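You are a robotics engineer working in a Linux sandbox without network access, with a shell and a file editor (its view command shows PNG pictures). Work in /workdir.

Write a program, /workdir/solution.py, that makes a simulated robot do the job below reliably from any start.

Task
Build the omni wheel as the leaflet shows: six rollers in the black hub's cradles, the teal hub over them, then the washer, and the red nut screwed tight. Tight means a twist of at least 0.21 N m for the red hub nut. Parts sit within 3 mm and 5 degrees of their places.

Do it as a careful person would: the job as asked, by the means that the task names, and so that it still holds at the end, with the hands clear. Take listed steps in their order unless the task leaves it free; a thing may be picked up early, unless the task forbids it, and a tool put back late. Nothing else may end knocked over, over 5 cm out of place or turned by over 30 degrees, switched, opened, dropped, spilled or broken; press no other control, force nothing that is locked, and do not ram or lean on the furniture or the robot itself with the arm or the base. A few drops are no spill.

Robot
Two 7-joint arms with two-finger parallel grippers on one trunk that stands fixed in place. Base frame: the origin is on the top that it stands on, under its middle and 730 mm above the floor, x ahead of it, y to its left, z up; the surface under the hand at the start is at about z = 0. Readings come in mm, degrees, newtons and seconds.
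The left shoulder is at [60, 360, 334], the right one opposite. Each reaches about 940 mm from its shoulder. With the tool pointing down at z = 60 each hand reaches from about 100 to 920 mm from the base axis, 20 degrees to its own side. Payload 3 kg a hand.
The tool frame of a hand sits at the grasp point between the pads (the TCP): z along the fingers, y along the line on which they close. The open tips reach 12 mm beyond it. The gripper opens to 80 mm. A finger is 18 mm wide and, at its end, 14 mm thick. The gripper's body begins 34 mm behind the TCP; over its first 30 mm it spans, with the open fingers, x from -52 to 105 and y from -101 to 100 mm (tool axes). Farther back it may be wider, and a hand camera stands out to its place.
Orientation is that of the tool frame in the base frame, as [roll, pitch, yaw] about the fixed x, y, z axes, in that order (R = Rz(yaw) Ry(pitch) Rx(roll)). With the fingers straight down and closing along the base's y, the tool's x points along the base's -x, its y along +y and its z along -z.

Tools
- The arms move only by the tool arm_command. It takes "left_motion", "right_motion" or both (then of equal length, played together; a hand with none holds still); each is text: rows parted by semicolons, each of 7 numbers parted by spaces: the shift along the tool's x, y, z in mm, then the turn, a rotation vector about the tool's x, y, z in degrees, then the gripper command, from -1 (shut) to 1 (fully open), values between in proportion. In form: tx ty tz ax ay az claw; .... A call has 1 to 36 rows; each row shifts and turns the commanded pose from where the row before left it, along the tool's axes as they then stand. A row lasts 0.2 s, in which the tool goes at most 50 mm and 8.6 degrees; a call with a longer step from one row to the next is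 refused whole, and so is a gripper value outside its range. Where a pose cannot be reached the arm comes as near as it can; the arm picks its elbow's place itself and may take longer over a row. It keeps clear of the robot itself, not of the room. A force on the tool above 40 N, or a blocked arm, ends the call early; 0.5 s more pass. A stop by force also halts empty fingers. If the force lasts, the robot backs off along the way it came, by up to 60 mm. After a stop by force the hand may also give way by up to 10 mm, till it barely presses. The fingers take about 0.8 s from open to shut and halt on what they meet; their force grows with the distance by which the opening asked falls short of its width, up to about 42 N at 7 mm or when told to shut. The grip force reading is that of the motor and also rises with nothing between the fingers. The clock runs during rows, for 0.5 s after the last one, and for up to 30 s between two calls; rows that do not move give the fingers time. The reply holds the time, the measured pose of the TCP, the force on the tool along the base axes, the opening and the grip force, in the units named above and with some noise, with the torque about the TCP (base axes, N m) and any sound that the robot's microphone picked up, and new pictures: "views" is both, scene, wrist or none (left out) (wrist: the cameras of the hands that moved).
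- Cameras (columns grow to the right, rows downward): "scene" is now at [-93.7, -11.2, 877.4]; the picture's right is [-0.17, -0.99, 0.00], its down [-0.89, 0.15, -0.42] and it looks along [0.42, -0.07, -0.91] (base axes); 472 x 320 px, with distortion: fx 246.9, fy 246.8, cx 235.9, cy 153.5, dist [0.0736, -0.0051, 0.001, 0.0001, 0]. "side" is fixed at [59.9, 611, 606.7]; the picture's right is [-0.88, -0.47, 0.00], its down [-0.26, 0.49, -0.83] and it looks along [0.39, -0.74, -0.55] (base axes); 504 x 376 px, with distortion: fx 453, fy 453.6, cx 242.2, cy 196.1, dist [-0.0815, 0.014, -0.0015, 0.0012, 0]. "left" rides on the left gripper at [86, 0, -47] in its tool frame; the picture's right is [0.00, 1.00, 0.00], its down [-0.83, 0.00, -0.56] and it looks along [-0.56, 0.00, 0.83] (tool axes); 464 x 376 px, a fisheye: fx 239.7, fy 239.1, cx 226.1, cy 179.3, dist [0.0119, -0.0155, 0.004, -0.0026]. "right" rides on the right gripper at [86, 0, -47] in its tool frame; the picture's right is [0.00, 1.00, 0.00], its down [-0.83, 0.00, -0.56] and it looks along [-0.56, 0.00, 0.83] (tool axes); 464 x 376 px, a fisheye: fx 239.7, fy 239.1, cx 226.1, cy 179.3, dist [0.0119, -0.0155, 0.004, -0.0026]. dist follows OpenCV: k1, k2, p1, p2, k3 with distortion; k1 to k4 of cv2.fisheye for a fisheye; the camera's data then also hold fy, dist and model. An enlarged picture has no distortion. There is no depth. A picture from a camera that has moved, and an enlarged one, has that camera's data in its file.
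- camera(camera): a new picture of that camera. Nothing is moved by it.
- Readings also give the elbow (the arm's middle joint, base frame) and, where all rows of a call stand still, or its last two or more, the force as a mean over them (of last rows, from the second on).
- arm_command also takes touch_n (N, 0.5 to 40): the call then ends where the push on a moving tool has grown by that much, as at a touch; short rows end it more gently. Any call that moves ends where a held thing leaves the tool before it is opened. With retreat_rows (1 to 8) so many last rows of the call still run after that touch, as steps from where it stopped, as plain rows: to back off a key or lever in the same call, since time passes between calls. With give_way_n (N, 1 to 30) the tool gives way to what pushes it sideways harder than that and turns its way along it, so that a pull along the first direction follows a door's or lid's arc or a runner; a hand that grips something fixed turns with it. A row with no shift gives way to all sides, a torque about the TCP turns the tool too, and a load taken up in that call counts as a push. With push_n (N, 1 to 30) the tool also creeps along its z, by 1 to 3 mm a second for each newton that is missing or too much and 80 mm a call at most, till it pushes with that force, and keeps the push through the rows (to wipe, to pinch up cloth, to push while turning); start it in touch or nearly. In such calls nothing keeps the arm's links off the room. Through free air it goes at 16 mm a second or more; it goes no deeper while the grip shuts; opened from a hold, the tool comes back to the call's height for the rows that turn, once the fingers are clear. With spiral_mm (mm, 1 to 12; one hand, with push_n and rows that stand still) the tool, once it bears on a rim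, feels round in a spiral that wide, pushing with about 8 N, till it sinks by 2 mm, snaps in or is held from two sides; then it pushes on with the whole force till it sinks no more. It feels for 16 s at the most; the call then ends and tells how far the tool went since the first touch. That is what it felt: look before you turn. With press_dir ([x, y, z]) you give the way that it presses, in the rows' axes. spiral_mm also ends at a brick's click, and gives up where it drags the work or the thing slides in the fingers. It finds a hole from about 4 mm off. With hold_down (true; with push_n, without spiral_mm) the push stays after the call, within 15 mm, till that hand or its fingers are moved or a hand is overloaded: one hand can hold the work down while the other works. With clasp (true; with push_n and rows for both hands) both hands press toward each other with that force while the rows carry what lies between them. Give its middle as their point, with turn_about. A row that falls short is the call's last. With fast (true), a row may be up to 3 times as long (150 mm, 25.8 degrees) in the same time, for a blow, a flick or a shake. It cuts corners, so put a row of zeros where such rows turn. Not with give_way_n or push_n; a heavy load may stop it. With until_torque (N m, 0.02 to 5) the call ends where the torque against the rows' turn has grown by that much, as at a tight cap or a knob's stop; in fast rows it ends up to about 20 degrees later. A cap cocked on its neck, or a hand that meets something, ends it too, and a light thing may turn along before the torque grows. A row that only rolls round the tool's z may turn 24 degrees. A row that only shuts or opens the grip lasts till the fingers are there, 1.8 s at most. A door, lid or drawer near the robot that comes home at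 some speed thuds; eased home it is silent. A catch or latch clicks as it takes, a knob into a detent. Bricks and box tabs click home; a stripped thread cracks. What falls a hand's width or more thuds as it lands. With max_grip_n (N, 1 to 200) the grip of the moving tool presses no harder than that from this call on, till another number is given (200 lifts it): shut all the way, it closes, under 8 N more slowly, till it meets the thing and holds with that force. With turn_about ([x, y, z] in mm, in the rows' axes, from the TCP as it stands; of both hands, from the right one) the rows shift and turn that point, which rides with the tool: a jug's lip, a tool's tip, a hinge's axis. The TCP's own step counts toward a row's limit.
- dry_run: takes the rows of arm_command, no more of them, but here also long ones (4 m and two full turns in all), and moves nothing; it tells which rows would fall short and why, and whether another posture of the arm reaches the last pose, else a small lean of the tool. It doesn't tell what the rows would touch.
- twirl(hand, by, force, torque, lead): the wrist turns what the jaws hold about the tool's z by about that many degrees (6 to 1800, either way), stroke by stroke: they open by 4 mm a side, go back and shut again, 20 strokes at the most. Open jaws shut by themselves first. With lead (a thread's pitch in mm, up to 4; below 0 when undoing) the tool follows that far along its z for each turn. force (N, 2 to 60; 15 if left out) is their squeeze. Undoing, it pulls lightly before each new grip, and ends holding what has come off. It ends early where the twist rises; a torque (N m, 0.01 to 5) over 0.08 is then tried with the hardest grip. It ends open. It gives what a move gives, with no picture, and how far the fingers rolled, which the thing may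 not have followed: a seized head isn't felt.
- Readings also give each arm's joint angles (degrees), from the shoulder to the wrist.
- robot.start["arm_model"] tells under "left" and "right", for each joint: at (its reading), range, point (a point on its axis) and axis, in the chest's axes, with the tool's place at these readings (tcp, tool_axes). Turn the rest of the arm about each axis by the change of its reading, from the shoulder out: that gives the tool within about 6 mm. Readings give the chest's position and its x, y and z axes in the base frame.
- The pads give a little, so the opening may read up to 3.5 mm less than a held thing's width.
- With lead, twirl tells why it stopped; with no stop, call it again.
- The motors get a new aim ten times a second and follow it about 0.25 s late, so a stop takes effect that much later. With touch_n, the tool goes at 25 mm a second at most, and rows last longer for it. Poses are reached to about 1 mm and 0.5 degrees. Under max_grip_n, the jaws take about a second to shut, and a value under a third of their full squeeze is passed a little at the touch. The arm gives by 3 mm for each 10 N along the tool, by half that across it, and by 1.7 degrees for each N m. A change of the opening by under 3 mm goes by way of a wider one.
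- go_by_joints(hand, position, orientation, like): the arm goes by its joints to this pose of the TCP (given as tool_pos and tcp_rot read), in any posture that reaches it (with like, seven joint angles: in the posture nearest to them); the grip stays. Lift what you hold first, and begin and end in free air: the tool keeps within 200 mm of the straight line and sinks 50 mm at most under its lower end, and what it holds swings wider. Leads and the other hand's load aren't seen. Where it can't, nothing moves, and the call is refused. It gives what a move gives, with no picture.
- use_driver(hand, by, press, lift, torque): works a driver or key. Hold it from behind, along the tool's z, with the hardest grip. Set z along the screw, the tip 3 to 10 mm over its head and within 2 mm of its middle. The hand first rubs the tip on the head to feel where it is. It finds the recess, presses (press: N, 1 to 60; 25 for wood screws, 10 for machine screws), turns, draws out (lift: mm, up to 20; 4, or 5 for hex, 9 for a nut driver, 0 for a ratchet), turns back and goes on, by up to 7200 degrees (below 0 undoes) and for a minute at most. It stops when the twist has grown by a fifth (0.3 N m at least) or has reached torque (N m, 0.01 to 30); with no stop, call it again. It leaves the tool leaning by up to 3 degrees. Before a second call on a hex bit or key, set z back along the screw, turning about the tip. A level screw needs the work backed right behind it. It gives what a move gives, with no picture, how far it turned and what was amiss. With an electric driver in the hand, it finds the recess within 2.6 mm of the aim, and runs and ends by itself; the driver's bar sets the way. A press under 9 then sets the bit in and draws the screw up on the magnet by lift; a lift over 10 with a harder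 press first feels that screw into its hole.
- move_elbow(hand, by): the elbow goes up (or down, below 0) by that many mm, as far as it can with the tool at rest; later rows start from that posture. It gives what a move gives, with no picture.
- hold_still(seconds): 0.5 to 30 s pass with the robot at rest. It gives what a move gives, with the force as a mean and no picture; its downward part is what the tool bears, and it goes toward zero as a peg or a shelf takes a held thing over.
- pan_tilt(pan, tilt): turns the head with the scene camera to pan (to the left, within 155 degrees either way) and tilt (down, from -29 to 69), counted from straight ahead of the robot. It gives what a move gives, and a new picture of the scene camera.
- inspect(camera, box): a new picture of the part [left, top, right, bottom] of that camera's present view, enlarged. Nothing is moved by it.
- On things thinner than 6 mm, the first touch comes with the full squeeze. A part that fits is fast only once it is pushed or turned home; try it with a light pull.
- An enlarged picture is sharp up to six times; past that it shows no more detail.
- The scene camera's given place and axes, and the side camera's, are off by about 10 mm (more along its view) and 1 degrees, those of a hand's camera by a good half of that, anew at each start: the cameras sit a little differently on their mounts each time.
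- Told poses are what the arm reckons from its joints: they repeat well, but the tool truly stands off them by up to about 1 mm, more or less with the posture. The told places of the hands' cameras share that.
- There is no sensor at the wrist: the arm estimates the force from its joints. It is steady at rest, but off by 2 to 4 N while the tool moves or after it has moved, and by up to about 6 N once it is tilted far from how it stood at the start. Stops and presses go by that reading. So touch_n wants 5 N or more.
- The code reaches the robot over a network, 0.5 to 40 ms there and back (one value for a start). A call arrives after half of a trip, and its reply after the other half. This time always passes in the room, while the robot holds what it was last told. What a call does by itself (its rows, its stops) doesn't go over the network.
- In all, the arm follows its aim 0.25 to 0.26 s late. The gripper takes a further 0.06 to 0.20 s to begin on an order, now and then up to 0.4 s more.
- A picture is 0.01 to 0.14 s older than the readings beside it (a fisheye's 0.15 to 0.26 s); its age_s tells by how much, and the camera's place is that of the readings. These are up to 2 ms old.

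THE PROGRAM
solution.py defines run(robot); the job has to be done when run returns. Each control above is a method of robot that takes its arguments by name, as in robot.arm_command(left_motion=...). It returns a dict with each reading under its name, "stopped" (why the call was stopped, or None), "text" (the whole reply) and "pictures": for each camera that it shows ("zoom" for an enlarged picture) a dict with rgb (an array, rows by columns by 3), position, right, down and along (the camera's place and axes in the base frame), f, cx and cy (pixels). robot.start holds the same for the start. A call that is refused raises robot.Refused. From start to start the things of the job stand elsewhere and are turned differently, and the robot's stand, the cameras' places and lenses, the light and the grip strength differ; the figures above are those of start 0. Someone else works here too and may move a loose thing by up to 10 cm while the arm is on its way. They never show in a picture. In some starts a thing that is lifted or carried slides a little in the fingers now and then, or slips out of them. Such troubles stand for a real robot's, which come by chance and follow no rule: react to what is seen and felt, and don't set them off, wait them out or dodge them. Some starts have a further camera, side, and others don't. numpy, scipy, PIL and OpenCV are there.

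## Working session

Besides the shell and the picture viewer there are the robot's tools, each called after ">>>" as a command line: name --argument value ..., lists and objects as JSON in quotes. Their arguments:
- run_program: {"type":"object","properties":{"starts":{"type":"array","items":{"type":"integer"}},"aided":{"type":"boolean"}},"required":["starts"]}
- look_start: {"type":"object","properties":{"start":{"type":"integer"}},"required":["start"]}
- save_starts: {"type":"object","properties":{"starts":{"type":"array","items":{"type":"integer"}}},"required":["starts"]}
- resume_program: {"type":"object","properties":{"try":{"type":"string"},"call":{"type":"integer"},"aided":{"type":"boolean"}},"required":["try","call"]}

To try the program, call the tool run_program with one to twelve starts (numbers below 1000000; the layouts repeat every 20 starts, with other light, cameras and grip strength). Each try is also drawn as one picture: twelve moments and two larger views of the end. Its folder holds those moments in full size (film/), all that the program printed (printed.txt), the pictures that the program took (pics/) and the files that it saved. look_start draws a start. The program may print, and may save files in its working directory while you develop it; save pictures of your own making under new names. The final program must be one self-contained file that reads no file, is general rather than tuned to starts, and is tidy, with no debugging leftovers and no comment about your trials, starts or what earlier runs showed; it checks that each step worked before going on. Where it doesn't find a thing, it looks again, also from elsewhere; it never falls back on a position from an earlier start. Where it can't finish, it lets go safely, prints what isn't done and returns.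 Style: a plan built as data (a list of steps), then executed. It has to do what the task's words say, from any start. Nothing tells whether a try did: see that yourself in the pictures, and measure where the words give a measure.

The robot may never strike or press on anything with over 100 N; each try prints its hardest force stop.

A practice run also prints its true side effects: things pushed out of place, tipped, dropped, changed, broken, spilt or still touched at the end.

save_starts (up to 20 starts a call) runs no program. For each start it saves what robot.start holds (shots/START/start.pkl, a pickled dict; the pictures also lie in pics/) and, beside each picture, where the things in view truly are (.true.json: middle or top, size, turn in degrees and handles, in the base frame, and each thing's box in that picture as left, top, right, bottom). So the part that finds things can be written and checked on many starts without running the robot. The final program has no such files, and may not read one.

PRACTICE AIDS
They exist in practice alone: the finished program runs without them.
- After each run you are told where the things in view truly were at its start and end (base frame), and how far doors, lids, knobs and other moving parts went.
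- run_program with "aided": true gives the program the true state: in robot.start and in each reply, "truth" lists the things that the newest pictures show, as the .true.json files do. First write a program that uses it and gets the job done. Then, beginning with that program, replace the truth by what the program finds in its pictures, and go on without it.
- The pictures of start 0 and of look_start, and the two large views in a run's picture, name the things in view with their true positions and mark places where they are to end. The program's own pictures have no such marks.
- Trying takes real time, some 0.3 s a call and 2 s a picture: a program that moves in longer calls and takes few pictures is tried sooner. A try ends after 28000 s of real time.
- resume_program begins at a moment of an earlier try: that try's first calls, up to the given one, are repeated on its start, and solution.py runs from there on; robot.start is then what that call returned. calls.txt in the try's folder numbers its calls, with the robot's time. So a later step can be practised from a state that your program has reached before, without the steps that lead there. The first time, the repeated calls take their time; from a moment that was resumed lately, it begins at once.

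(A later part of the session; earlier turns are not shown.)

```bash
cd /workdir; cat build.sh; wc -l src/*.py; cat src/g_job.py
```

```text
#!/bin/bash
cd /workdir
if [ "$1" = final ]; then cat src/[a-z]_*.py | grep -v '# DEV$' > solution.py; else cat src/[a-z]_*.py dev/harness.py > solution.py; fi
python3 -m py_compile solution.py && wc -l solution.py
  247 src/a_geom.py
   89 src/b_arm.py
  149 src/b_hand.py
  241 src/c_fit.py
  188 src/d_world.py
  256 src/e_see.py
  155 src/f_plan.py
  477 src/g_job.py
 1802 total


# ---------------------------------------------------------------- the job

SQUEEZE = 18.0
TIGHT = 0.21
TIGHTENING_SQUEEZE = 30.0
LEAD = 1.25
STROKE = 300.0
WOUND_BACK = 105.0
LOOKOUTS = [(75, 30, 0), (120, 170, 0), (75, -130, 0), (20, 100, -60)]
FEELERS = [(0, 0, 0), (0, 0, 0), (0, 0.8, 0), (0, -0.8, 0), (0.8, 0, 0), (-0.8, 0, 0), (0, 0, 3), (0, 0, -3)]
HOVER = {ROLLER: 15, TEAL_HUB: 35, WASHER: 25, NUT: 20}
SLACK = {ROLLER: 1.5, TEAL_HUB: 2.0, WASHER: 7.0, NUT: 3.0}
Load = namedtuple('Load', 'kind hold width')


def fit_to_seat(kind, hold):
    """Whether a part held like this can go straight into its seat."""
    if kind is ROLLER:
        return abs(hold[1, 0]) < 0.3 and abs(hold[0, 3]) < 7.5
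    return hold[2, 2] < 0


class Job:
    def __init__(self, robot):
        self.robot = robot
        readings = dict(robot.start)
        self.hands = [Hand(robot, name, readings) for name in SIDES]
        self.hand = None
        self.load = None
        self.bench = None
        self.setbacks = 0
        self.threaded = self.tight = self.finished = False
        attach(self)  # DEV

    # ---- moving about

    def other(self, hand):
        return next(h for h in self.hands if h is not hand)

    def planner(self, hand=None, without=None):
        hand = hand or self.hand
        return Planner(self.bench, hand, self.other(hand) if hand is self.hand else None, without)

    def lookout(self, hand):
        """Where the hand looks over the board from; each setback in a row gives another place."""
        x, y, yaw = LOOKOUTS[self.setbacks % len(LOOKOUTS)]
        return downward(self.bench.hub[:3, 3] + [x, y * hand.side, 350], yaw * hand.side) @ turn('y', 26)

    def travel(self, goal):
        path = self.planner().route(goal)
        if path is None:
            raise Setback(f'the {self.hand.name} hand has no clear way')
        self.hand.move(path, 40)

    def rise(self, hand):
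        """Takes a hand up into free air."""
        if hand.tool[2, 3] < 340:
            path = hand is self.hand and self.planner().route(self.lookout(hand))
            if path:
                hand.move(path, 40)
            else:
                hand.follow([raised(hand.tool, 360 - hand.tool[2, 3])], touch_n=15)

    def park(self, hand):
        self.rise(hand)
        hand.jump(downward([400, 360 * hand.side, 520], -90 * hand.side))
        if hand is self.hand:
            self.hand = None

    def call_out(self, hand):
        """Brings a hand to the lookout over the board; the other one keeps out of the way."""
        if self.hand not in (None, hand):
            self.park(self.hand)
        self.hand = hand
        self.rise(hand)
        hand.jump(self.lookout(hand))
        if not hand.calibrated:
            self.calibrate()
            self.call_out(hand)

    # ---- looking

    def find_kit(self):
        for hand in sorted(self.hands, key=lambda h: -h.tool[2, 3]):
            self.park(hand)
        for pan, tilt in ((0, 64), (30, 60), (-30, 60)):
            view = View(self.robot.pan_tilt(pan=pan, tilt=tilt)['pictures']['scene'])
            board = find_board(view)
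            if board is not None:
                self.bench = Bench(board @ pose([8, 0, 0]))
                self.bench.bulky = find_bulky(view, self.bench.hub)
                return
        raise Setback('the kit board is not in sight')

    def ring_view(self, reach):
        """A picture of the white ring round the black hub, and the ring's middle."""
        guess = apply(self.bench.hub, [0, 0, BOARD_TOP])
        view = self.hand.zoom(guess + circle(RING_RADIUS + reach))
        middle = fit_ring(view, search_ring(view, guess, reach))
        if middle is None:
            raise Setback('the ring round the hub is not in sight')
        return view, middle

    def calibrate(self):
        """Learns how the hand's camera sits, and from that the poses of the hub and the leaflet."""
        hand, bench = self.hand, self.bench
        hand.open(80)
        wide = hand.view()
        sightings = [self.ring_view(70)]
        bench.hub[:2, 3] = sightings[0][1][:2]
        if bench.leaflet is None:
            bench.leaflet = find_leaflet(wide, bench.hub)
        if bench.leaflet is None:
            raise Setback('the leaflet is not in sight')
        out = (bench.hub[:3, 3] - hand.arm.points[1]) * [1, 1, 0]
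        spot = bench.hub[:3, 3] + unit(out) * max(0, 385 - norm(out))
        for roll, height, further in ((-90, 150, 80), (-45, 90, 0), (0, 170, 0), (90, 150, 80), (170, 95, 0)):
            self.travel(downward(spot + UP * height + further * unit(out), bearing(out) - roll * hand.side))
            sightings.append(self.ring_view(25))
        hand.mount, middle, slack = fit_mount(*zip(*sightings))
        bench.hub[:2, 3] = middle[:2]
        wide.pose = wide.told @ hand.mount
        yaw, leaflet = board_yaw(wide, bench.hub), find_leaflet(wide, bench.hub)
        print(hand.name, 'mount', hand.mount[:3, 3], rotvec(hand.mount), 'hub', middle, round(slack, 2), 'yaw', yaw)  # DEV
        if slack > 1.5 or yaw is None or leaflet is None:
            raise Setback('the pictures of the board do not agree')
        bench.hub, bench.leaflet = pose(bench.hub[:3, 3]) @ turn('z', yaw), leaflet
        hand.calibrated = True

    def survey(self):
        """Looks over the whole board; after a round of setbacks, with the other hand."""
        hand = self.hand or self.hands[0]
        self.call_out(self.other(hand) if self.setbacks and self.setbacks % len(LOOKOUTS) == 0 else hand)
        self.bench.update(self.hand)
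        show(self.bench)  # DEV

    def look_at_hub(self):
        """Measures the hub's place from close by; tells how much higher than expected the board seems."""
        guess = apply(self.bench.hub, [0, 0, BOARD_TOP])
        middle = fit_ring(self.hand.zoom(guess + circle(RING_RADIUS + 6)), guess, doubt=0.3)
        if middle is None:
            self.hand.calibrated = False
            raise Setback('the ring round the hub is not where it was')
        self.bench.hub[:2, 3] = middle[:2]
        return middle[2] - BOARD_TOP

    def look_again(self, part):
        """The part as the hand's camera sees it from close by."""
        hand, bench, kind = self.hand, self.bench, part.kind
        view = hand.zoom(ball_about(part.pose[:3, 3], kind.radius + 12))
        belief = near_to(part.pose, 2, 10) if kind is WASHER else bench.lies(kind)
        T, share = fit_part(view, kind, part.pose, belief, hand.fingers())
        bench.forget(part)
        if share < 0.85 and kind is not WASHER:
            score = kind.colour(view.rgb) * ~bench.shadows(view, kind, 1)
            found = bench.search(view, kind, part.pose[:3, 3], score, hand.fingers())
            if found is not None:
                T, share = max((T, share), fit_part(view, kind, found, belief, hand.fingers(), (1, 0.6)), key=lambda fit: fit[1])
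        compare('close', kind, T, share)  # DEV
        if share < 0.6:
            raise Setback(f'the {kind.name} is not where it was')
        bench.parts.append(Part(kind, levelled(kind, T)))
        return bench.parts[-1]

    def look_in_hand(self):
        """Measures where the load sits in the tool's frame."""
        hand, (kind, hold, width) = self.hand, self.load
        if not hand.holds(width):
            raise Setback(f'the {kind.name} is not in the fingers')
        expected = hand.tool @ hold
        view = hand.zoom(ball_about(expected[:3, 3], kind.radius + 12))
        for reaches, shift, swing in (((4, 3, 2, 1, 0.6), 3, 8), ((9, 7, 5, 3, 2, 1, 0.6), 6, 20)):
            T, share = fit_part(view, kind, expected, near_to(expected, shift, swing), hand.fingers(), reaches)
            compare('held', kind, T, share, hand)  # DEV
            if share > 0.65:
                self.load = Load(kind, inv(hand.tool) @ T, width)
                return
        raise Setback(f'the {kind.name} is not seen well in the fingers')

    def look_at_seat(self, kind, seat):
        """Checks that a part that was just let go of is in its seat."""
        view = self.hand.zoom(ball_about(seat[:3, 3], kind.radius + 8))
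        T, share = fit_part(view, kind, seat, near_to(seat, 2, 10), self.hand.fingers())
        compare('seated', kind, T, share)  # DEV
        if share < 0.6 or (kind is WASHER and tinted(view, T)):
            raise Setback(f'the {kind.name} is not seen in its place')
        self.bench.parts.append(Part(kind, seat if sits_in(kind, T, seat) else levelled(kind, T)))
        if not self.bench.seated(self.bench.parts[-1]):
            raise Setback(f'the {kind.name} does not sit right')

    def look_at_nut(self):
        """Measures how high the nut is on its thread."""
        bench, seat = self.bench, self.bench.seats(NUT)[0]
        halfway = raised(seat, (NUT_HOME - seat[2, 3]) / 2)
        view = self.hand.zoom(ball_about(halfway[:3, 3], NUT.radius + 12))
        T, share = fit_part(view, NUT, halfway, near_to(halfway, np.array([0.2, 0.2, 6]), 3), self.hand.fingers())
        compare('nut', NUT, T, share)  # DEV
        bench.parts = [part for part in bench.parts if part.kind is not NUT]
        if share < 0.6:
            raise Setback('the nut is not seen on its thread')
        bench.parts.append(Part(NUT, raised(seat, T[2, 3] - seat[2, 3])))
        return T[2, 3]

    # ---- choosing

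    def choose(self, parts, direct):
        """The best hand, part and grasp for taking one of the parts to a seat, or else to a spare place, or None."""
        options = []
        for hand, part in itertools.product(sorted(self.hands, key=lambda h: h is not self.hand), parts):
            kind, planner, drops = part.kind, self.planner(hand, part), {}
            places = self.bench.free_seats(kind) if direct else planner.spare_places(kind, self.hands)
            choices = [grip for grip in kind.grips if not direct or fit_to_seat(kind, grip.hold)]
            for grasp in itertools.islice(planner.grasps(part, choices), 60 if places else 0):
                grip = grasp.grip
                if id(grip) not in drops:
                    drops[id(grip)] = next(planner.drops(kind, grip.hold, grip.width, places), None)
                if drops[id(grip)]:
                    options.append((grasp.cost + drops[id(grip)].cost + 2 * (hand is not self.hand), hand, part, grasp))
                    break
            if options and options[-1][0] < 5:
                break
        return min(options, key=lambda option: option[0])[1:] if options else None

    def next_move(self, kind):
        """What to pick up next: a part for its seat if that can be done, else one to lay elsewhere first."""
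        bench = self.bench
        wanted, covering = bench.loose(kind), bench.on_top(kind)
        if covering and self.threaded:
            raise Setback(f'the {kind.name} is missing under the nut')
        plain = min(kind.grips, key=lambda grip: grip.cost)
        open_to = [hand for hand in self.hands
                   if next(self.planner(hand).drops(kind, plain.hold, plain.width, bench.free_seats(kind)), None)]
        crowding = [] if open_to else bench.near([bench.hub], HUB_ROOM, kind)
        neighbours = bench.near([part.pose for part in wanted], 45, kind)
        ways = [(covering, False)] if covering else [(wanted, True), (crowding, False), (wanted, False), (neighbours, False)]
        for parts, direct in ways:
            choice = self.choose(parts, direct)
            if choice:
                return choice
        raise Setback(f'neither hand can get at the {kind.name}')

    # ---- handling

    def approach(self, part, grasp):
        """Brings the open fingers before the part; tells the part as seen from there, and the grasp for it."""
        hand = self.hand
        hand.open(grasp.opening)
        for _ in range(4):
            self.travel(backed(grasp.tool, STAND_OFF))
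            part = self.look_again(part)
            planner = self.planner(without=part)
            grasp = next(itertools.chain(planner.grasps(part, [grasp.grip], hand.tool),
                                         planner.grasps(part, part.kind.grips, hand.tool)), None)
            if grasp is None:
                break
            if abs(grasp.opening - hand.opening) > 2:
                hand.open(grasp.opening)
            if max(apart(backed(grasp.tool, STAND_OFF), hand.tool)) < 15:
                return part, grasp
        raise Setback(f'the {part.kind.name} cannot be taken this way')

    def pick(self, part, grasp):
        hand, kind = self.hand, part.kind
        try:
            part, grasp = self.approach(part, grasp)
            hand.move([backed(grasp.tool, STAND_OFF), backed(grasp.tool, 22)], 10)
            hand.settle(backed(grasp.tool, 22))
            hand.follow([grasp.tool], 4, touch_n=8)
            self.bench.forget(part)
            if apart(hand.tool, grasp.tool)[0] > 2.5:
                raise Setback(f'the fingers met something on the way to the {kind.name}')
            hold = inv(hand.tool) @ swung(part.pose, grasp.grip.skew)
            hand.shut(SQUEEZE)
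            print('   gripped', round(hand.opening, 1), hand.read('grasp_force'))  # DEV
            if not hand.holds(grasp.grip.width):
                hand.open(grasp.opening)
                raise Setback(f'the fingers did not close on the {kind.name}')
            self.load = Load(kind, hold, grasp.grip.width)
            hand.move([backed(hand.tool, STAND_OFF)], 10)
            self.look_in_hand()
        except Setback:
            hand.failed_grasps.append(grasp.tool)
            raise

    def carry(self, places, height):
        """Brings the load to a height over one of the places; tells that place, or None if there is no way."""
        planner, (kind, hold, width) = self.planner(), self.load
        cloud = balls(apply(hold, kind.balls[:, :3]), 1.0)
        for drop in itertools.islice(planner.drops(kind, hold, width, places, self.hand.tool), 6 if places else 0):
            path = planner.route(raised(drop.tool, height), cloud)
            if path:
                self.hand.move(path, 40)
                return drop.place
        return None

    def let_go(self):
        self.hand.open(max(self.load.width, self.hand.opening) + 5)
        self.load = None
        self.hand.move([backed(self.hand.tool, STAND_OFF)], 8)

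    def lay_aside(self):
        hand, kind = self.hand, self.load.kind
        place = self.carry(self.planner().spare_places(kind, self.hands), 35)
        if place is None:
            raise Setback(f'there is no place to lay the {kind.name} down')
        with contextlib.suppress(Setback):
            self.look_in_hand()
        goal = place @ inv(self.load.hold)
        hand.move([raised(goal, 20)], 10)
        hand.follow([raised(goal, 0.3)], 3, touch_n=6)
        self.let_go()
        self.bench.parts.append(Part(kind, place))

    def set_in(self, place):
        """Lowers the load into its seat, trying a little to each side where it will not go down."""
        hand, bench, kind = self.hand, self.bench, self.load.kind
        on_hub = inv(bench.hub) @ place
        seat = min(kind.seats, key=lambda seat: norm((seat - on_hub)[:3, 3]))
        rise = self.look_at_hub()
        for x, y, yaw in FEELERS:
            self.look_in_hand()
            aim = bench.hub @ seat @ nudge([x, y, 0, 0, 0, yaw]) @ inv(seat) @ on_hub
            goal = raised(aim, rise) @ inv(self.load.hold)
            hand.move([raised(goal, HOVER[kind])], 5)
            hand.settle(raised(goal, HOVER[kind]))
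            hand.follow([raised(goal, -3)], 2, touch_n=7)
            print('   lowered', hand.tool[:3, 3] - goal[:3, 3], hand.read('ft_force'), 'lean', leans(goal[None]))  # DEV
            if not hand.holds(self.load.width):
                raise Setback(f'the {kind.name} slipped out of the fingers')
            if hand.tool[2, 3] - goal[2, 3] < SLACK[kind]:
                self.let_go()
                return self.look_at_seat(kind, bench.hub @ seat)
            hand.move([raised(goal, HOVER[kind] + 5)], 5)
        raise Setback(f'the {kind.name} will not go into its place')

    # ---- the steps

    def fit(self, kind):
        """Makes one move towards having all the parts of this kind in their seats."""
        bench = self.bench
        self.survey()
        if kind is WASHER and not any(part.kind is WASHER for part in bench.parts):
            bench.find_washer(self.hand)
        if bench.filled(kind) or not all(map(bench.filled, KINDS[:KINDS.index(kind)])):
            return
        if not bench.loose(kind):
            raise Setback(f'the {kind.name} is not in sight')
        hand, part, grasp = self.next_move(kind)
        print('plan', hand.name, part.kind.name, part.pose[:3, 3], 'cost', round(grasp.cost, 1), 'lean', leans(grasp.tool[None]), 'grip', round(grasp.grip.cost, 1), grasp.opening)  # DEV
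        if hand is not self.hand:
            self.call_out(hand)
        self.pick(part, grasp)
        ready = part.kind is kind and fit_to_seat(kind, self.load.hold)
        place = self.carry(bench.free_seats(kind), HOVER[kind] + 10) if ready else None
        if place is None:
            self.lay_aside()
        else:
            self.set_in(place)

    def take_nut(self, height, squeeze):
        """Winds the open hand back, and grips the nut, which stands at this height, squarely from above."""
        hand = self.hand
        hand.open(37)
        hand.roll(hand.posture[6] - WOUND_BACK)
        hand.settle(downward(self.bench.hub[:3, 3] + UP * (height + 9), bearing(-hand.tool[:3, 0])))
        hand.shut(squeeze)
        tell('take', hand)  # DEV
        if not hand.holds(28):
            raise Setback('the fingers did not close on the nut')

    def tighten(self):
        """Runs the nut down its thread, feels that it resists, and turns on until the pads slip."""
        bench = self.bench
        hand = max(self.hands, key=lambda h: norm(bench.hub[:2, 3] - h.arm.points[1][:2]))
        if hand is not self.hand or not hand.calibrated or self.setbacks:
            self.call_out(hand)
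        hand.open(37)
        self.travel(downward(bench.seats(NUT)[0][:3, 3] + UP * STAND_OFF, bearing(-hand.tool[:3, 0])))
        self.look_at_hub()
        height = float(np.clip(self.look_at_nut(), NUT_HOME, NUT.seats[0][2, 3]))
        hand.move([downward(bench.hub[:3, 3] + UP * (height + 25), bearing(-hand.tool[:3, 0]))], 10)
        self.threaded = True
        for _ in range(11):
            self.take_nut(height, SQUEEZE + 6)
            sink = min(LEAD * STROKE / 360, height - NUT_HOME)
            height -= sink
            if hand.roll(STROKE, sink=sink, until_torque=0.18):
                break
        resists = False
        for _ in range(4):
            self.take_nut(height, TIGHTENING_SQUEEZE)
            resists = resists or hand.roll(130, rate=4, until_torque=TIGHT)
            tell('felt %s' % resists, hand)  # DEV
            for _ in range(2):
                self.take_nut(height, TIGHTENING_SQUEEZE)
                hand.roll(75)
            if resists:
                break
        hand.open(37)
        hand.move([backed(hand.tool, STAND_OFF)], 8)
        if self.look_at_nut() > NUT_HOME + 2:
            raise Setback('the nut has not come down to the washer')
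        if not resists:
            raise Setback(f'the nut does not resist a twist of {TIGHT} N m')
        self.tight = True

    def finish(self):
        """Looks the wheel over once more and takes the hands away."""
        self.survey()
        self.park(self.hand)
        self.finished = True

    def recover(self):
        """Gets the hand empty and away from the parts."""
        hand = self.hand
        if hand is None:
            return
        if self.load and hand.opening > 5:
            try:
                return self.lay_aside()
            except Setback:
                if self.load and hand.opening > 5:
                    hand.follow([raised(hand.tool, TIP - hand.tool[2, 3])], 5, touch_n=6)
        self.load = None
        if hand.claw == -1:
            hand.open(hand.opening + 10 if hand.opening > 5 else 5)
        if self.planner().clearance([hand.tool], gripper(hand.opening)) < 15 or hand.tool[2, 3] < 40:
            hand.follow([backed(hand.tool, STAND_OFF)], 8, touch_n=15)


Step = namedtuple('Step', 'what done do moves')


def plan_for(job):
    def fitting(what, kind, moves):
        return Step(what, lambda: job.bench.filled(kind), lambda: job.fit(kind), moves)

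    return [
        Step('find the kit', lambda: job.bench is not None, job.find_kit, 3),
        fitting('six rollers in the cradles', ROLLER, 45),
        fitting('teal hub over the rollers', TEAL_HUB, 16),
        fitting('washer on the teal hub', WASHER, 16),
        fitting('red nut on the thread', NUT, 16),
        Step('nut screwed tight', lambda: job.tight, job.tighten, 4),
        Step('hands clear', lambda: job.finished, job.finish, 5),
    ]


def run(robot):
    """Always works on the first step that is not done, so a step that comes undone is taken up again."""
    job = Job(robot)
    plan = plan_for(job)
    moves = Counter()
    troubles = (Setback, robot.Refused)
    while True:
        step = next((step for step in plan if not step.done()), None)
        if step is None:
            print('The wheel is built and its nut is tight.')
            return
        if moves[step.what] == step.moves:
            break
        moves[step.what] += 1
        job.finished = False
        try:
            step.do()
            job.setbacks = 0
        except troubles as trouble:
            print(f'{step.what}: {trouble}')
            job.setbacks += 1
            with contextlib.suppress(*troubles):
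                job.recover()
    if job.hand is not None:
        with contextlib.suppress(*troubles):
            job.park(job.hand)
    print('Not done:', '; '.join(step.what for step in plan[plan.index(step):-1]) or step.what)
```

```bash
cd /workdir; cat src/a_geom.py src/b_arm.py src/b_hand.py
```

```text
import contextlib
import functools
import itertools
import math
from collections import Counter, namedtuple

import cv2
import numpy as np
from scipy.ndimage import map_coordinates
from scipy.optimize import least_squares, minimize
from scipy.spatial.transform import Rotation

UP = np.array([0.0, 0.0, 1.0])
BOARD_TOP = 8.0
RING_RADIUS = 60.0


# ---------------------------------------------------------------- poses

def pose(place=(0, 0, 0), axes=None):
    T = np.eye(4)
    T[:3, 3] = place
    if axes is not None:
        T[:3, :3] = axes
    return T


def turn(axis, degrees):
    return pose(axes=Rotation.from_euler(axis, degrees, degrees=True).as_matrix())


def nudge(v):
    """The pose made of a shift (mm) and a rotation vector (degrees)."""
    return pose(v[:3], Rotation.from_rotvec(np.radians(v[3:6])).as_matrix())


def rotvec(T):
    return np.degrees(Rotation.from_matrix(T[:3, :3]).as_rotvec())


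def inv(T):
    return pose(-T[:3, :3].T @ T[:3, 3], T[:3, :3].T)


def apply(T, points):
    return np.asarray(points, float) @ T[:3, :3].T + T[:3, 3]


def norm(v):
    return np.linalg.norm(v, axis=-1)


def unit(v):
    return v / (norm(v)[..., None] + 1e-12)


def wrap(degrees, period=360.0):
    return (degrees + period / 2) % period - period / 2


def angle(u, v):
    return math.degrees(math.acos(np.clip(unit(u) @ unit(v), -1, 1)))


def bearing(v):
    return math.degrees(math.atan2(v[1], v[0]))


def downward(place, yaw):
    """The tool pointing straight down, its camera looking along the bearing yaw."""
    return pose(place) @ turn('z', yaw) @ turn('y', 180)


def raised(T, by):
    return pose(UP * by) @ T


def swung(T, degrees):
    """The pose turned on the spot about the upright."""
    return pose(T[:3, 3], (turn('z', degrees) @ T)[:3, :3])


def circle(radius, z=0.0, count=36):
    a = np.arange(count) * 2 * np.pi / count
    return np.c_[radius * np.cos(a), radius * np.sin(a), np.full(count, z)]


class Setback(Exception):
    """A step did not work; looking again and retrying may cure it."""


# ---------------------------------------------------------------- pictures

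class View:
    """A picture with its camera. mount corrects the camera's told pose."""

    def __init__(self, picture, mount=np.eye(4)):
        self.rgb = picture['rgb']
        axes = np.column_stack([picture[k] for k in ('right', 'down', 'along')])
        self.told = pose(picture['position'], Rotation.from_matrix(axes).as_matrix())
        self.pose = self.told @ mount
        self.focal = np.array([picture['f'], picture.get('fy', picture['f'])])
        self.middle = np.array([picture['cx'], picture['cy']])
        self.fisheye = picture.get('model') == 'fisheye'
        self.dist = np.array(picture.get('dist', np.zeros(5)), float)

    @property
    def eye(self):
        return self.pose[:3, 3]

    def _bend(self, t):
        terms = self.dist[:4] if self.fisheye else self.dist[:2]
        return 1 + sum(k * t ** (2 * i + 2) for i, k in enumerate(terms))

    def project(self, points):
        q = apply(inv(self.pose), points)
        side = np.hypot(q[..., 0], q[..., 1]) + 1e-9
        off = np.minimum(np.arctan2(side, q[..., 2]), 1.3)
        t = off if self.fisheye else np.tan(off)
        return q[..., :2] * (t * self._bend(t) / side)[..., None] * self.focal + self.middle

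    def rays(self, pixels):
        a = (np.asarray(pixels, float) - self.middle) / self.focal
        r = norm(a) + 1e-9
        t = r
        for _ in range(6):
            t = r / self._bend(t)
        off = t if self.fisheye else np.arctan(t)
        local = np.concatenate([a * (np.sin(off) / r)[..., None], np.cos(off)[..., None]], -1)
        return local @ self.pose[:3, :3].T

    def at_height(self, pixels, z):
        d = self.rays(pixels)
        return self.eye + d * ((z - self.eye[2]) / np.minimum(d[..., 2:], -0.05))

    def shows(self, pixels, border=2):
        h, w = self.rgb.shape[:2]
        return np.all((pixels >= border) & (pixels <= np.array([w, h]) - 1 - border), axis=-1)

    def sample(self, image, pixels):
        """Values of an image of this view at fractional pixels; 0 outside it."""
        if image.ndim == 3:
            return np.stack([self.sample(image[..., c], pixels) for c in range(image.shape[2])], -1)
        return map_coordinates(image.astype(np.float32), [pixels[..., 1], pixels[..., 0]], order=1)

    def from_above(self, image, middle, half, cell):
        """The image laid on the level plane through middle, and each cell's place."""
        steps = np.arange(-half, half + cell / 2, cell)
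        y, x = np.meshgrid(steps, steps)
        places = np.stack([x, y, 0 * x], -1) + middle
        return self.sample(image, self.project(places)), places


def blueness(rgb):
    c = cv2.GaussianBlur(rgb.astype(np.float32), (0, 0), 1.0) + 4
    return np.log(c[..., 2] / c[..., 0])


def find_board(view):
    """Rough middle and yaw of the blue kit board, or None."""
    blue, places = view.from_above(blueness(view.rgb) + 10, np.array([350, 0, BOARD_TOP]), 650, 4.0)
    seen = blue > 5
    if not seen.any():
        return None
    mask = (blue > np.median(blue[seen]) + 0.33).astype(np.uint8)
    mask = cv2.morphologyEx(mask, cv2.MORPH_OPEN, np.ones((5, 5), np.uint8))
    count, labels, stats, _ = cv2.connectedComponentsWithStats(mask)
    if count < 2 or stats[1:, 4].max() * 16 < 50000:
        return None
    points = places[labels == 1 + stats[1:, 4].argmax()][:, :2]
    middle, size, yaw = cv2.minAreaRect(points.astype(np.float32))
    yaw = wrap(yaw + (90 if size[0] > size[1] else 0), 180)
    return pose([*middle, 0]) @ turn('z', yaw)


def thin_lines(view, width):
    """How much brighter each pixel is than its surround, for lines under width pixels."""
    red = cv2.GaussianBlur(view.rgb[..., 0].astype(np.float32), (0, 0), 0.6)
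    size = 2 * int(width) + 3
    floor = cv2.morphologyEx(red, cv2.MORPH_OPEN, np.ones((size, size), np.uint8))
    return (red - floor) / (floor + 20)


def search_ring(view, guess, reach):
    """Rough middle of the white ring within reach of guess."""
    scale = view.focal[0] / norm(guess - view.eye)
    lines = np.clip(thin_lines(view, 1.5 * scale), 0, 0.3)
    flat, places = view.from_above(lines, guess, reach + 70, 1.0)
    steps = np.arange(-70, 71.0)
    distance = np.hypot(*np.meshgrid(steps, steps))
    best = (-1.0, guess)
    for radius in RING_RADIUS * np.arange(0.9, 1.11, 0.02):
        off = distance - radius
        stencil = np.exp(-off ** 2 / 3) - 0.5 * np.exp(-off ** 2 / 12)
        score = cv2.matchTemplate(flat, stencil.astype(np.float32), cv2.TM_CCORR)
        i, j = np.unravel_index(score.argmax(), score.shape)
        if score[i, j] > best[0]:
            ahead = places[i + 70, j + 70] - view.eye
            best = (score[i, j], view.eye + ahead * RING_RADIUS / radius)
    return best[1]


def ring_pixels(view, middle, width):
    """Pixels on the white line that runs within width mm of a ring about middle."""
    lines = thin_lines(view, 1.5 * view.focal[0] / norm(middle - view.eye))
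    radii = RING_RADIUS + np.arange(-width, width + 0.01, 0.1)
    pixels = view.project(middle + circle(1, count=180)[:, None] * radii[:, None])
    profile = view.sample(lines, pixels)
    peak, where = profile.max(1), profile.argmax(1)
    weight = np.clip(profile - peak[:, None] / 2, 0, None)
    weight *= np.abs(np.arange(len(radii)) - where[:, None]) < 12
    good = (peak > 0.12) & view.shows(pixels).all(1) & (weight[:, 0] == 0) & (weight[:, -1] == 0)
    return (pixels[good] * weight[good, :, None]).sum(1) / weight[good].sum(1)[:, None]


def ring_misses(view, pixels, middle):
    return norm(view.at_height(pixels, middle[2]) - middle) - RING_RADIUS


def fit_ring(view, guess, widths=(4.0, 2.0), doubt=10.0):
    """Middle of the white ring near guess, or None. doubt: how far its height may be off."""
    middle = guess
    for width in widths:
        pixels = ring_pixels(view, middle, width)
        if len(pixels) < 40:
            return None
        middle = least_squares(lambda m: np.r_[ring_misses(view, pixels, m) / 0.2, (m[2] - guess[2]) / doubt],
                               middle, loss='soft_l1').x
    return middle if (np.abs(ring_misses(view, pixels, middle)) < 0.7).sum() >= 40 else None


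def fit_mount(views, middles):
    """How a hand camera truly sits, and the ring's middle, from its views of the ring."""
    sightings = [ring_pixels(view, middle, 2.5) for view, middle in zip(views, middles)]
    sway = np.array([[view.eye[2] / 1500] for view in views])

    def misses(x):
        slack = x[8:].reshape(-1, 3)
        parts = [x[:3] / 10, x[3:6] / 2, (slack / sway).ravel()]
        for view, pixels, off in zip(views, sightings, slack):
            view.pose = view.told @ nudge(x[:6])
            parts.append(ring_misses(view, pixels, np.r_[x[6:8], BOARD_TOP] + off) / 0.3)
        return np.concatenate(parts)

    x = np.r_[np.zeros(6), np.mean(middles, 0)[:2], np.zeros(3 * len(views))]
    x = least_squares(misses, least_squares(misses, x).x, loss='soft_l1').x
    return nudge(x[:6]), np.r_[x[6:8], BOARD_TOP], np.abs(x[8:]).max()


# ---------------------------------------------------------------- arm kinematics

JOINT_MARGIN = 7.0


class Kinematics:
    """Forward and inverse kinematics of one arm, for many postures at once (degrees, mm)."""

    def __init__(self, start, name):
        model = start['arm_model'][name]
        chest = pose(start['chest position'], np.transpose(start['chest axes']))
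        self.at = np.array(model['at'])
        self.low, self.high = np.transpose(model['range'])
        self.points = apply(chest, model['point'])
        self.axes = unit(np.array(model['axis']) @ chest[:3, :3].T)
        self.tool = chest @ pose(model['tcp'], Rotation.from_matrix(np.transpose(model['tool_axes'])).as_matrix())
        bent = [self.bones(np.r_[0, 0, 0, elbow, 0, 0, 0]) for elbow in (self.high[3] - JOINT_MARGIN, 30)]
        self.spans = [norm(bones[2] - bones[0]) for bones in bent]

    def links(self, q):
        """For each posture, how each of the seven links has moved from its place at the start."""
        spins = np.radians(q - self.at)[..., None] * self.axes
        R = Rotation.from_rotvec(spins.reshape(-1, 3)).as_matrix().reshape(-1, 7, 3, 3)
        T = np.tile(np.eye(4), (len(R), 7, 1, 1))
        T[..., :3, :3] = R
        T[..., :3, 3] = self.points - np.einsum('njab,jb->nja', R, self.points)
        for j in range(1, 7):
            T[:, j] = T[:, j - 1] @ T[:, j]
        return T

    def forward(self, q):
        return self.links(q)[:, 6] @ self.tool

    def bones(self, q):
        """Shoulder, elbow, wrist and flange of one posture."""
        T = self.links(q)[0]
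        return np.array([apply(T[j], self.points[j]) for j in (1, 3, 5, 6)])

    def inverse(self, goals, seeds):
        """Postures near the seeds that reach the goals, and which of them do."""
        q, goals = np.array(seeds, float), np.array(goals)
        for _ in range(30):
            T = self.links(q)
            tool = T[:, 6] @ self.tool
            axes = np.einsum('njab,jb->nja', T[..., :3, :3], self.axes)
            points = np.einsum('njab,jb->nja', T[..., :3, :3], self.points) + T[..., :3, 3]
            spin = Rotation.from_matrix(goals[:, :3, :3] @ tool[:, :3, :3].transpose(0, 2, 1)).as_rotvec()
            miss = np.c_[(goals[:, :3, 3] - tool[:, :3, 3]) / 300, spin]
            if norm(miss).max() < 5e-4:
                break
            J = np.concatenate([np.cross(axes, tool[:, None, :3, 3] - points) / 300, axes], -1)
            step = np.einsum('nja,na->nj', J, np.linalg.solve(
                J.transpose(0, 2, 1) @ J + 1e-4 * np.eye(6), miss[..., None])[..., 0])
            step *= np.minimum(1, 0.4 / (np.abs(step).max(1, keepdims=True) + 1e-9))
            q = np.clip(q + np.degrees(step), self.low + JOINT_MARGIN, self.high - JOINT_MARGIN)
        return q, norm(miss) < 3e-3

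    def may_reach(self, goals):
        """A quick test that rules out the goals whose wrist would be too near to the shoulder or too far."""
        along = goals[:, :3, 2]
        inward = self.points[1] - goals[:, :3, 3] + 207 * along
        span = norm(inward - 88 * unit(inward - along * (inward * along).sum(1, keepdims=True)))
        return (span > self.spans[0] - 5) & (span < self.spans[1] + 15)

    def solve(self, goals):
        """Elbow-up postures for the goals, and a cost for each: infinite where there is none."""
        goals = np.array(goals)
        seeds = np.tile([0.0, 20, 0, 125, 0, 35, 0], (len(goals), 1))
        out = goals[:, :3, 3] - 200 * goals[:, :3, 2] - self.points[1]
        seeds[:, 0] = np.degrees(np.arctan2(out[:, 1], out[:, 0])) * self.axes[0, 2]
        left = self.forward(seeds)[:, :3, :3].transpose(0, 2, 1) @ goals[:, :3, :3]
        roll = np.degrees(np.arctan2(left[:, 1, 0] - left[:, 0, 1], left[:, 0, 0] + left[:, 1, 1]))
        middle = (self.low[6] + self.high[6]) / 2
        seeds[:, 6] = middle + wrap(roll * np.sign(self.axes[6] @ self.tool[:3, 2]) - middle)
        q, reached = self.inverse(goals, seeds)
        cramp = np.clip(1 - np.minimum(q - self.low, self.high - q) / 30, 0, None).sum(1)
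        return q, np.where(reached, 2 * cramp + np.abs(q[:, [2, 4]]).sum(1) / 60, np.inf)

    def track(self, q, path):
        """The postures along a path from the posture q, or None if it leaves the arm's reach."""
        postures = []
        for T in path:
            (q,), (reached,) = self.inverse([T], [q])
            if not reached:
                return None
            postures.append(q)
        return postures


# ---------------------------------------------------------------- the hands

SIDES = {'left': 1, 'right': -1}
TIP = 12.0


def backed(T, by):
    return T @ pose([0, 0, -by])


def steps_between(A, B, shift, swing):
    """Evenly spaced poses after A up to B, at most shift mm and swing degrees apart."""
    way, spin = B[:3, 3] - A[:3, 3], rotvec(inv(A) @ B)
    count = max(1, math.ceil(max(norm(way) / shift, norm(spin) / swing)))
    return [pose(way * s) @ A @ nudge([0, 0, 0, *(spin * s)]) for s in np.arange(1, count + 1) / count]


def apart(A, B):
    """Distance and angle between two poses."""
    return norm(A[:3, 3] - B[:3, 3]), norm(rotvec(inv(A) @ B))


class Hand:
    """One arm with its gripper and its camera."""

    def __init__(self, robot, name, readings):
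        self.robot, self.name, self.readings = robot, name, readings
        self.side = SIDES[name]
        self.arm = Kinematics(robot.start, name)
        self.claw = min(self.opening / 40 - 1, 1)
        self.lens = robot.start['pictures'][name]
        self.camera_on_tool = inv(self.tool) @ View(self.lens).told
        self.mount = np.eye(4)
        self.calibrated = False
        self.failed_grasps = []

    def read(self, what):
        return self.readings[f'{self.name}_{what}']

    @property
    def tool(self):
        return pose(self.read('tool_pos'), Rotation.from_euler('xyz', self.read('tcp_rot'), degrees=True).as_matrix())

    @property
    def opening(self):
        return self.read('opening')

    @property
    def posture(self):
        return np.array(self.read('joint angles'))

    def order(self, control, **arguments):
        reply = getattr(self.robot, control)(**arguments)
        self.readings.update(reply)
        return reply

    def rows(self, poses):
        steps = [inv(A) @ B for A, B in zip([self.tool] + poses, poses)]
        return [[*S[:3, 3], *rotvec(S), self.claw] for S in steps]

    def rest(self, count=2):
        return [[0] * 6 + [self.claw]] * count

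    def motion(self, rows):
        return {f'{self.name}_motion': '; '.join(' '.join(f'{v:.3f}' for v in row) for row in rows)}

    def play(self, rows, **options):
        """Runs the rows; tells why they were stopped, or None."""
        for i in range(0, len(rows), 36):
            stopped = self.order('arm_command', **self.motion(rows[i:i + 36]), **options)['stopped']
            if stopped:
                return stopped
        return None

    def follow(self, path, pace=25.0, **options):
        """Moves through the poses of path; tells why it was stopped, or None."""
        poses = [self.tool]
        for T in path:
            poses += steps_between(poses[-1], T, pace, 8.0)
        return self.play(self.rows(poses[1:]) + self.rest(), **options)

    def move(self, path, pace=25.0):
        """Moves through free air and checks that it arrives."""
        stopped = self.follow(path, pace)
        off, askew = apart(self.tool, path[-1])
        if stopped or off > 4 or askew > 3:
            raise Setback(f'the {self.name} hand did not arrive ({stopped or "out of reach"})')

    def settle(self, T):
        """Takes out the last fraction of a millimetre."""
        for _ in range(4):
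            off, askew = apart(self.tool, T)
            if off < 0.25 and askew < 0.4:
                break
            self.move([T], 10)

    def roll(self, by, rate=24.0, sink=0.0, **options):
        """Rolls about the tool's z while going sink mm along it; tells whether a rising twist stopped it."""
        count = max(1, math.ceil(abs(by) / rate))
        stopped = self.play([[0, 0, sink / count, 0, 0, by / count, self.claw]] * count + self.rest(), **options)
        if stopped and 'torque grew' not in stopped:
            raise Setback(f'the {self.name} hand was stopped ({stopped})')
        return bool(stopped)

    def in_reach(self, path):
        """Whether the robot itself finds the whole path within reach."""
        corners = [path[i] for i in np.unique(np.linspace(0, len(path) - 1, 30).round().astype(int))]
        return 'fall short' not in self.robot.dry_run(**self.motion(self.rows(corners)))['text']

    def jump(self, T):
        """Goes by joints to a pose high in free air, taking up the elbow-up posture."""
        angles = Rotation.from_matrix(T[:3, :3]).as_euler('xyz', degrees=True)
        reply = self.order('go_by_joints', hand=self.name, position=T[:3, 3].tolist(),
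                           orientation=angles.tolist(), like=self.arm.solve([T])[0][0].tolist())
        self.play(self.rest())
        if reply['stopped'] or apart(self.tool, T)[0] > 10:
            raise Setback(f'the {self.name} arm did not arrive ({reply["stopped"]})')

    def open(self, width):
        self.claw = float(np.clip(width / 40 - 1, -1, 1))
        self.play(self.rest(4))

    def shut(self, force):
        self.claw = -1.0
        self.play(self.rest(5), max_grip_n=force)

    def holds(self, width):
        return self.claw == -1 and width - 6 < self.opening < width + 4

    def fingers(self):
        """The two fingers as convex bodies, where they are now."""
        return [apply(self.tool, np.vstack([block((-9, 9), (0, 14.5), (TIP, -6)), block((-10, 10), (0, 26), (-22, -34))])
                      * [1, side, 1] + [0, side * self.opening / 2, 0]) for side in (1, -1)]

    def view(self):
        return View(self.robot.camera(camera=self.name)['pictures'][self.name], self.mount)

    def zoom(self, points):
        """An enlarged picture that takes in the given points."""
        camera = View(self.lens)
        camera.pose = self.tool @ self.camera_on_tool @ self.mount
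        pixels = camera.project(points)
        size = np.array(camera.rgb.shape[1::-1])
        middle, half = (pixels.max(0) + pixels.min(0)) / 2, max(np.ptp(pixels, axis=0).max() / 2, 38)
        low, high = np.clip(middle - half, 0, size - 40), np.clip(middle + half, 40, size)
        reply = self.robot.inspect(camera=self.name, box=[int(v) for v in (*low, *high)])
        return View(reply['pictures']['zoom'], self.mount)
```

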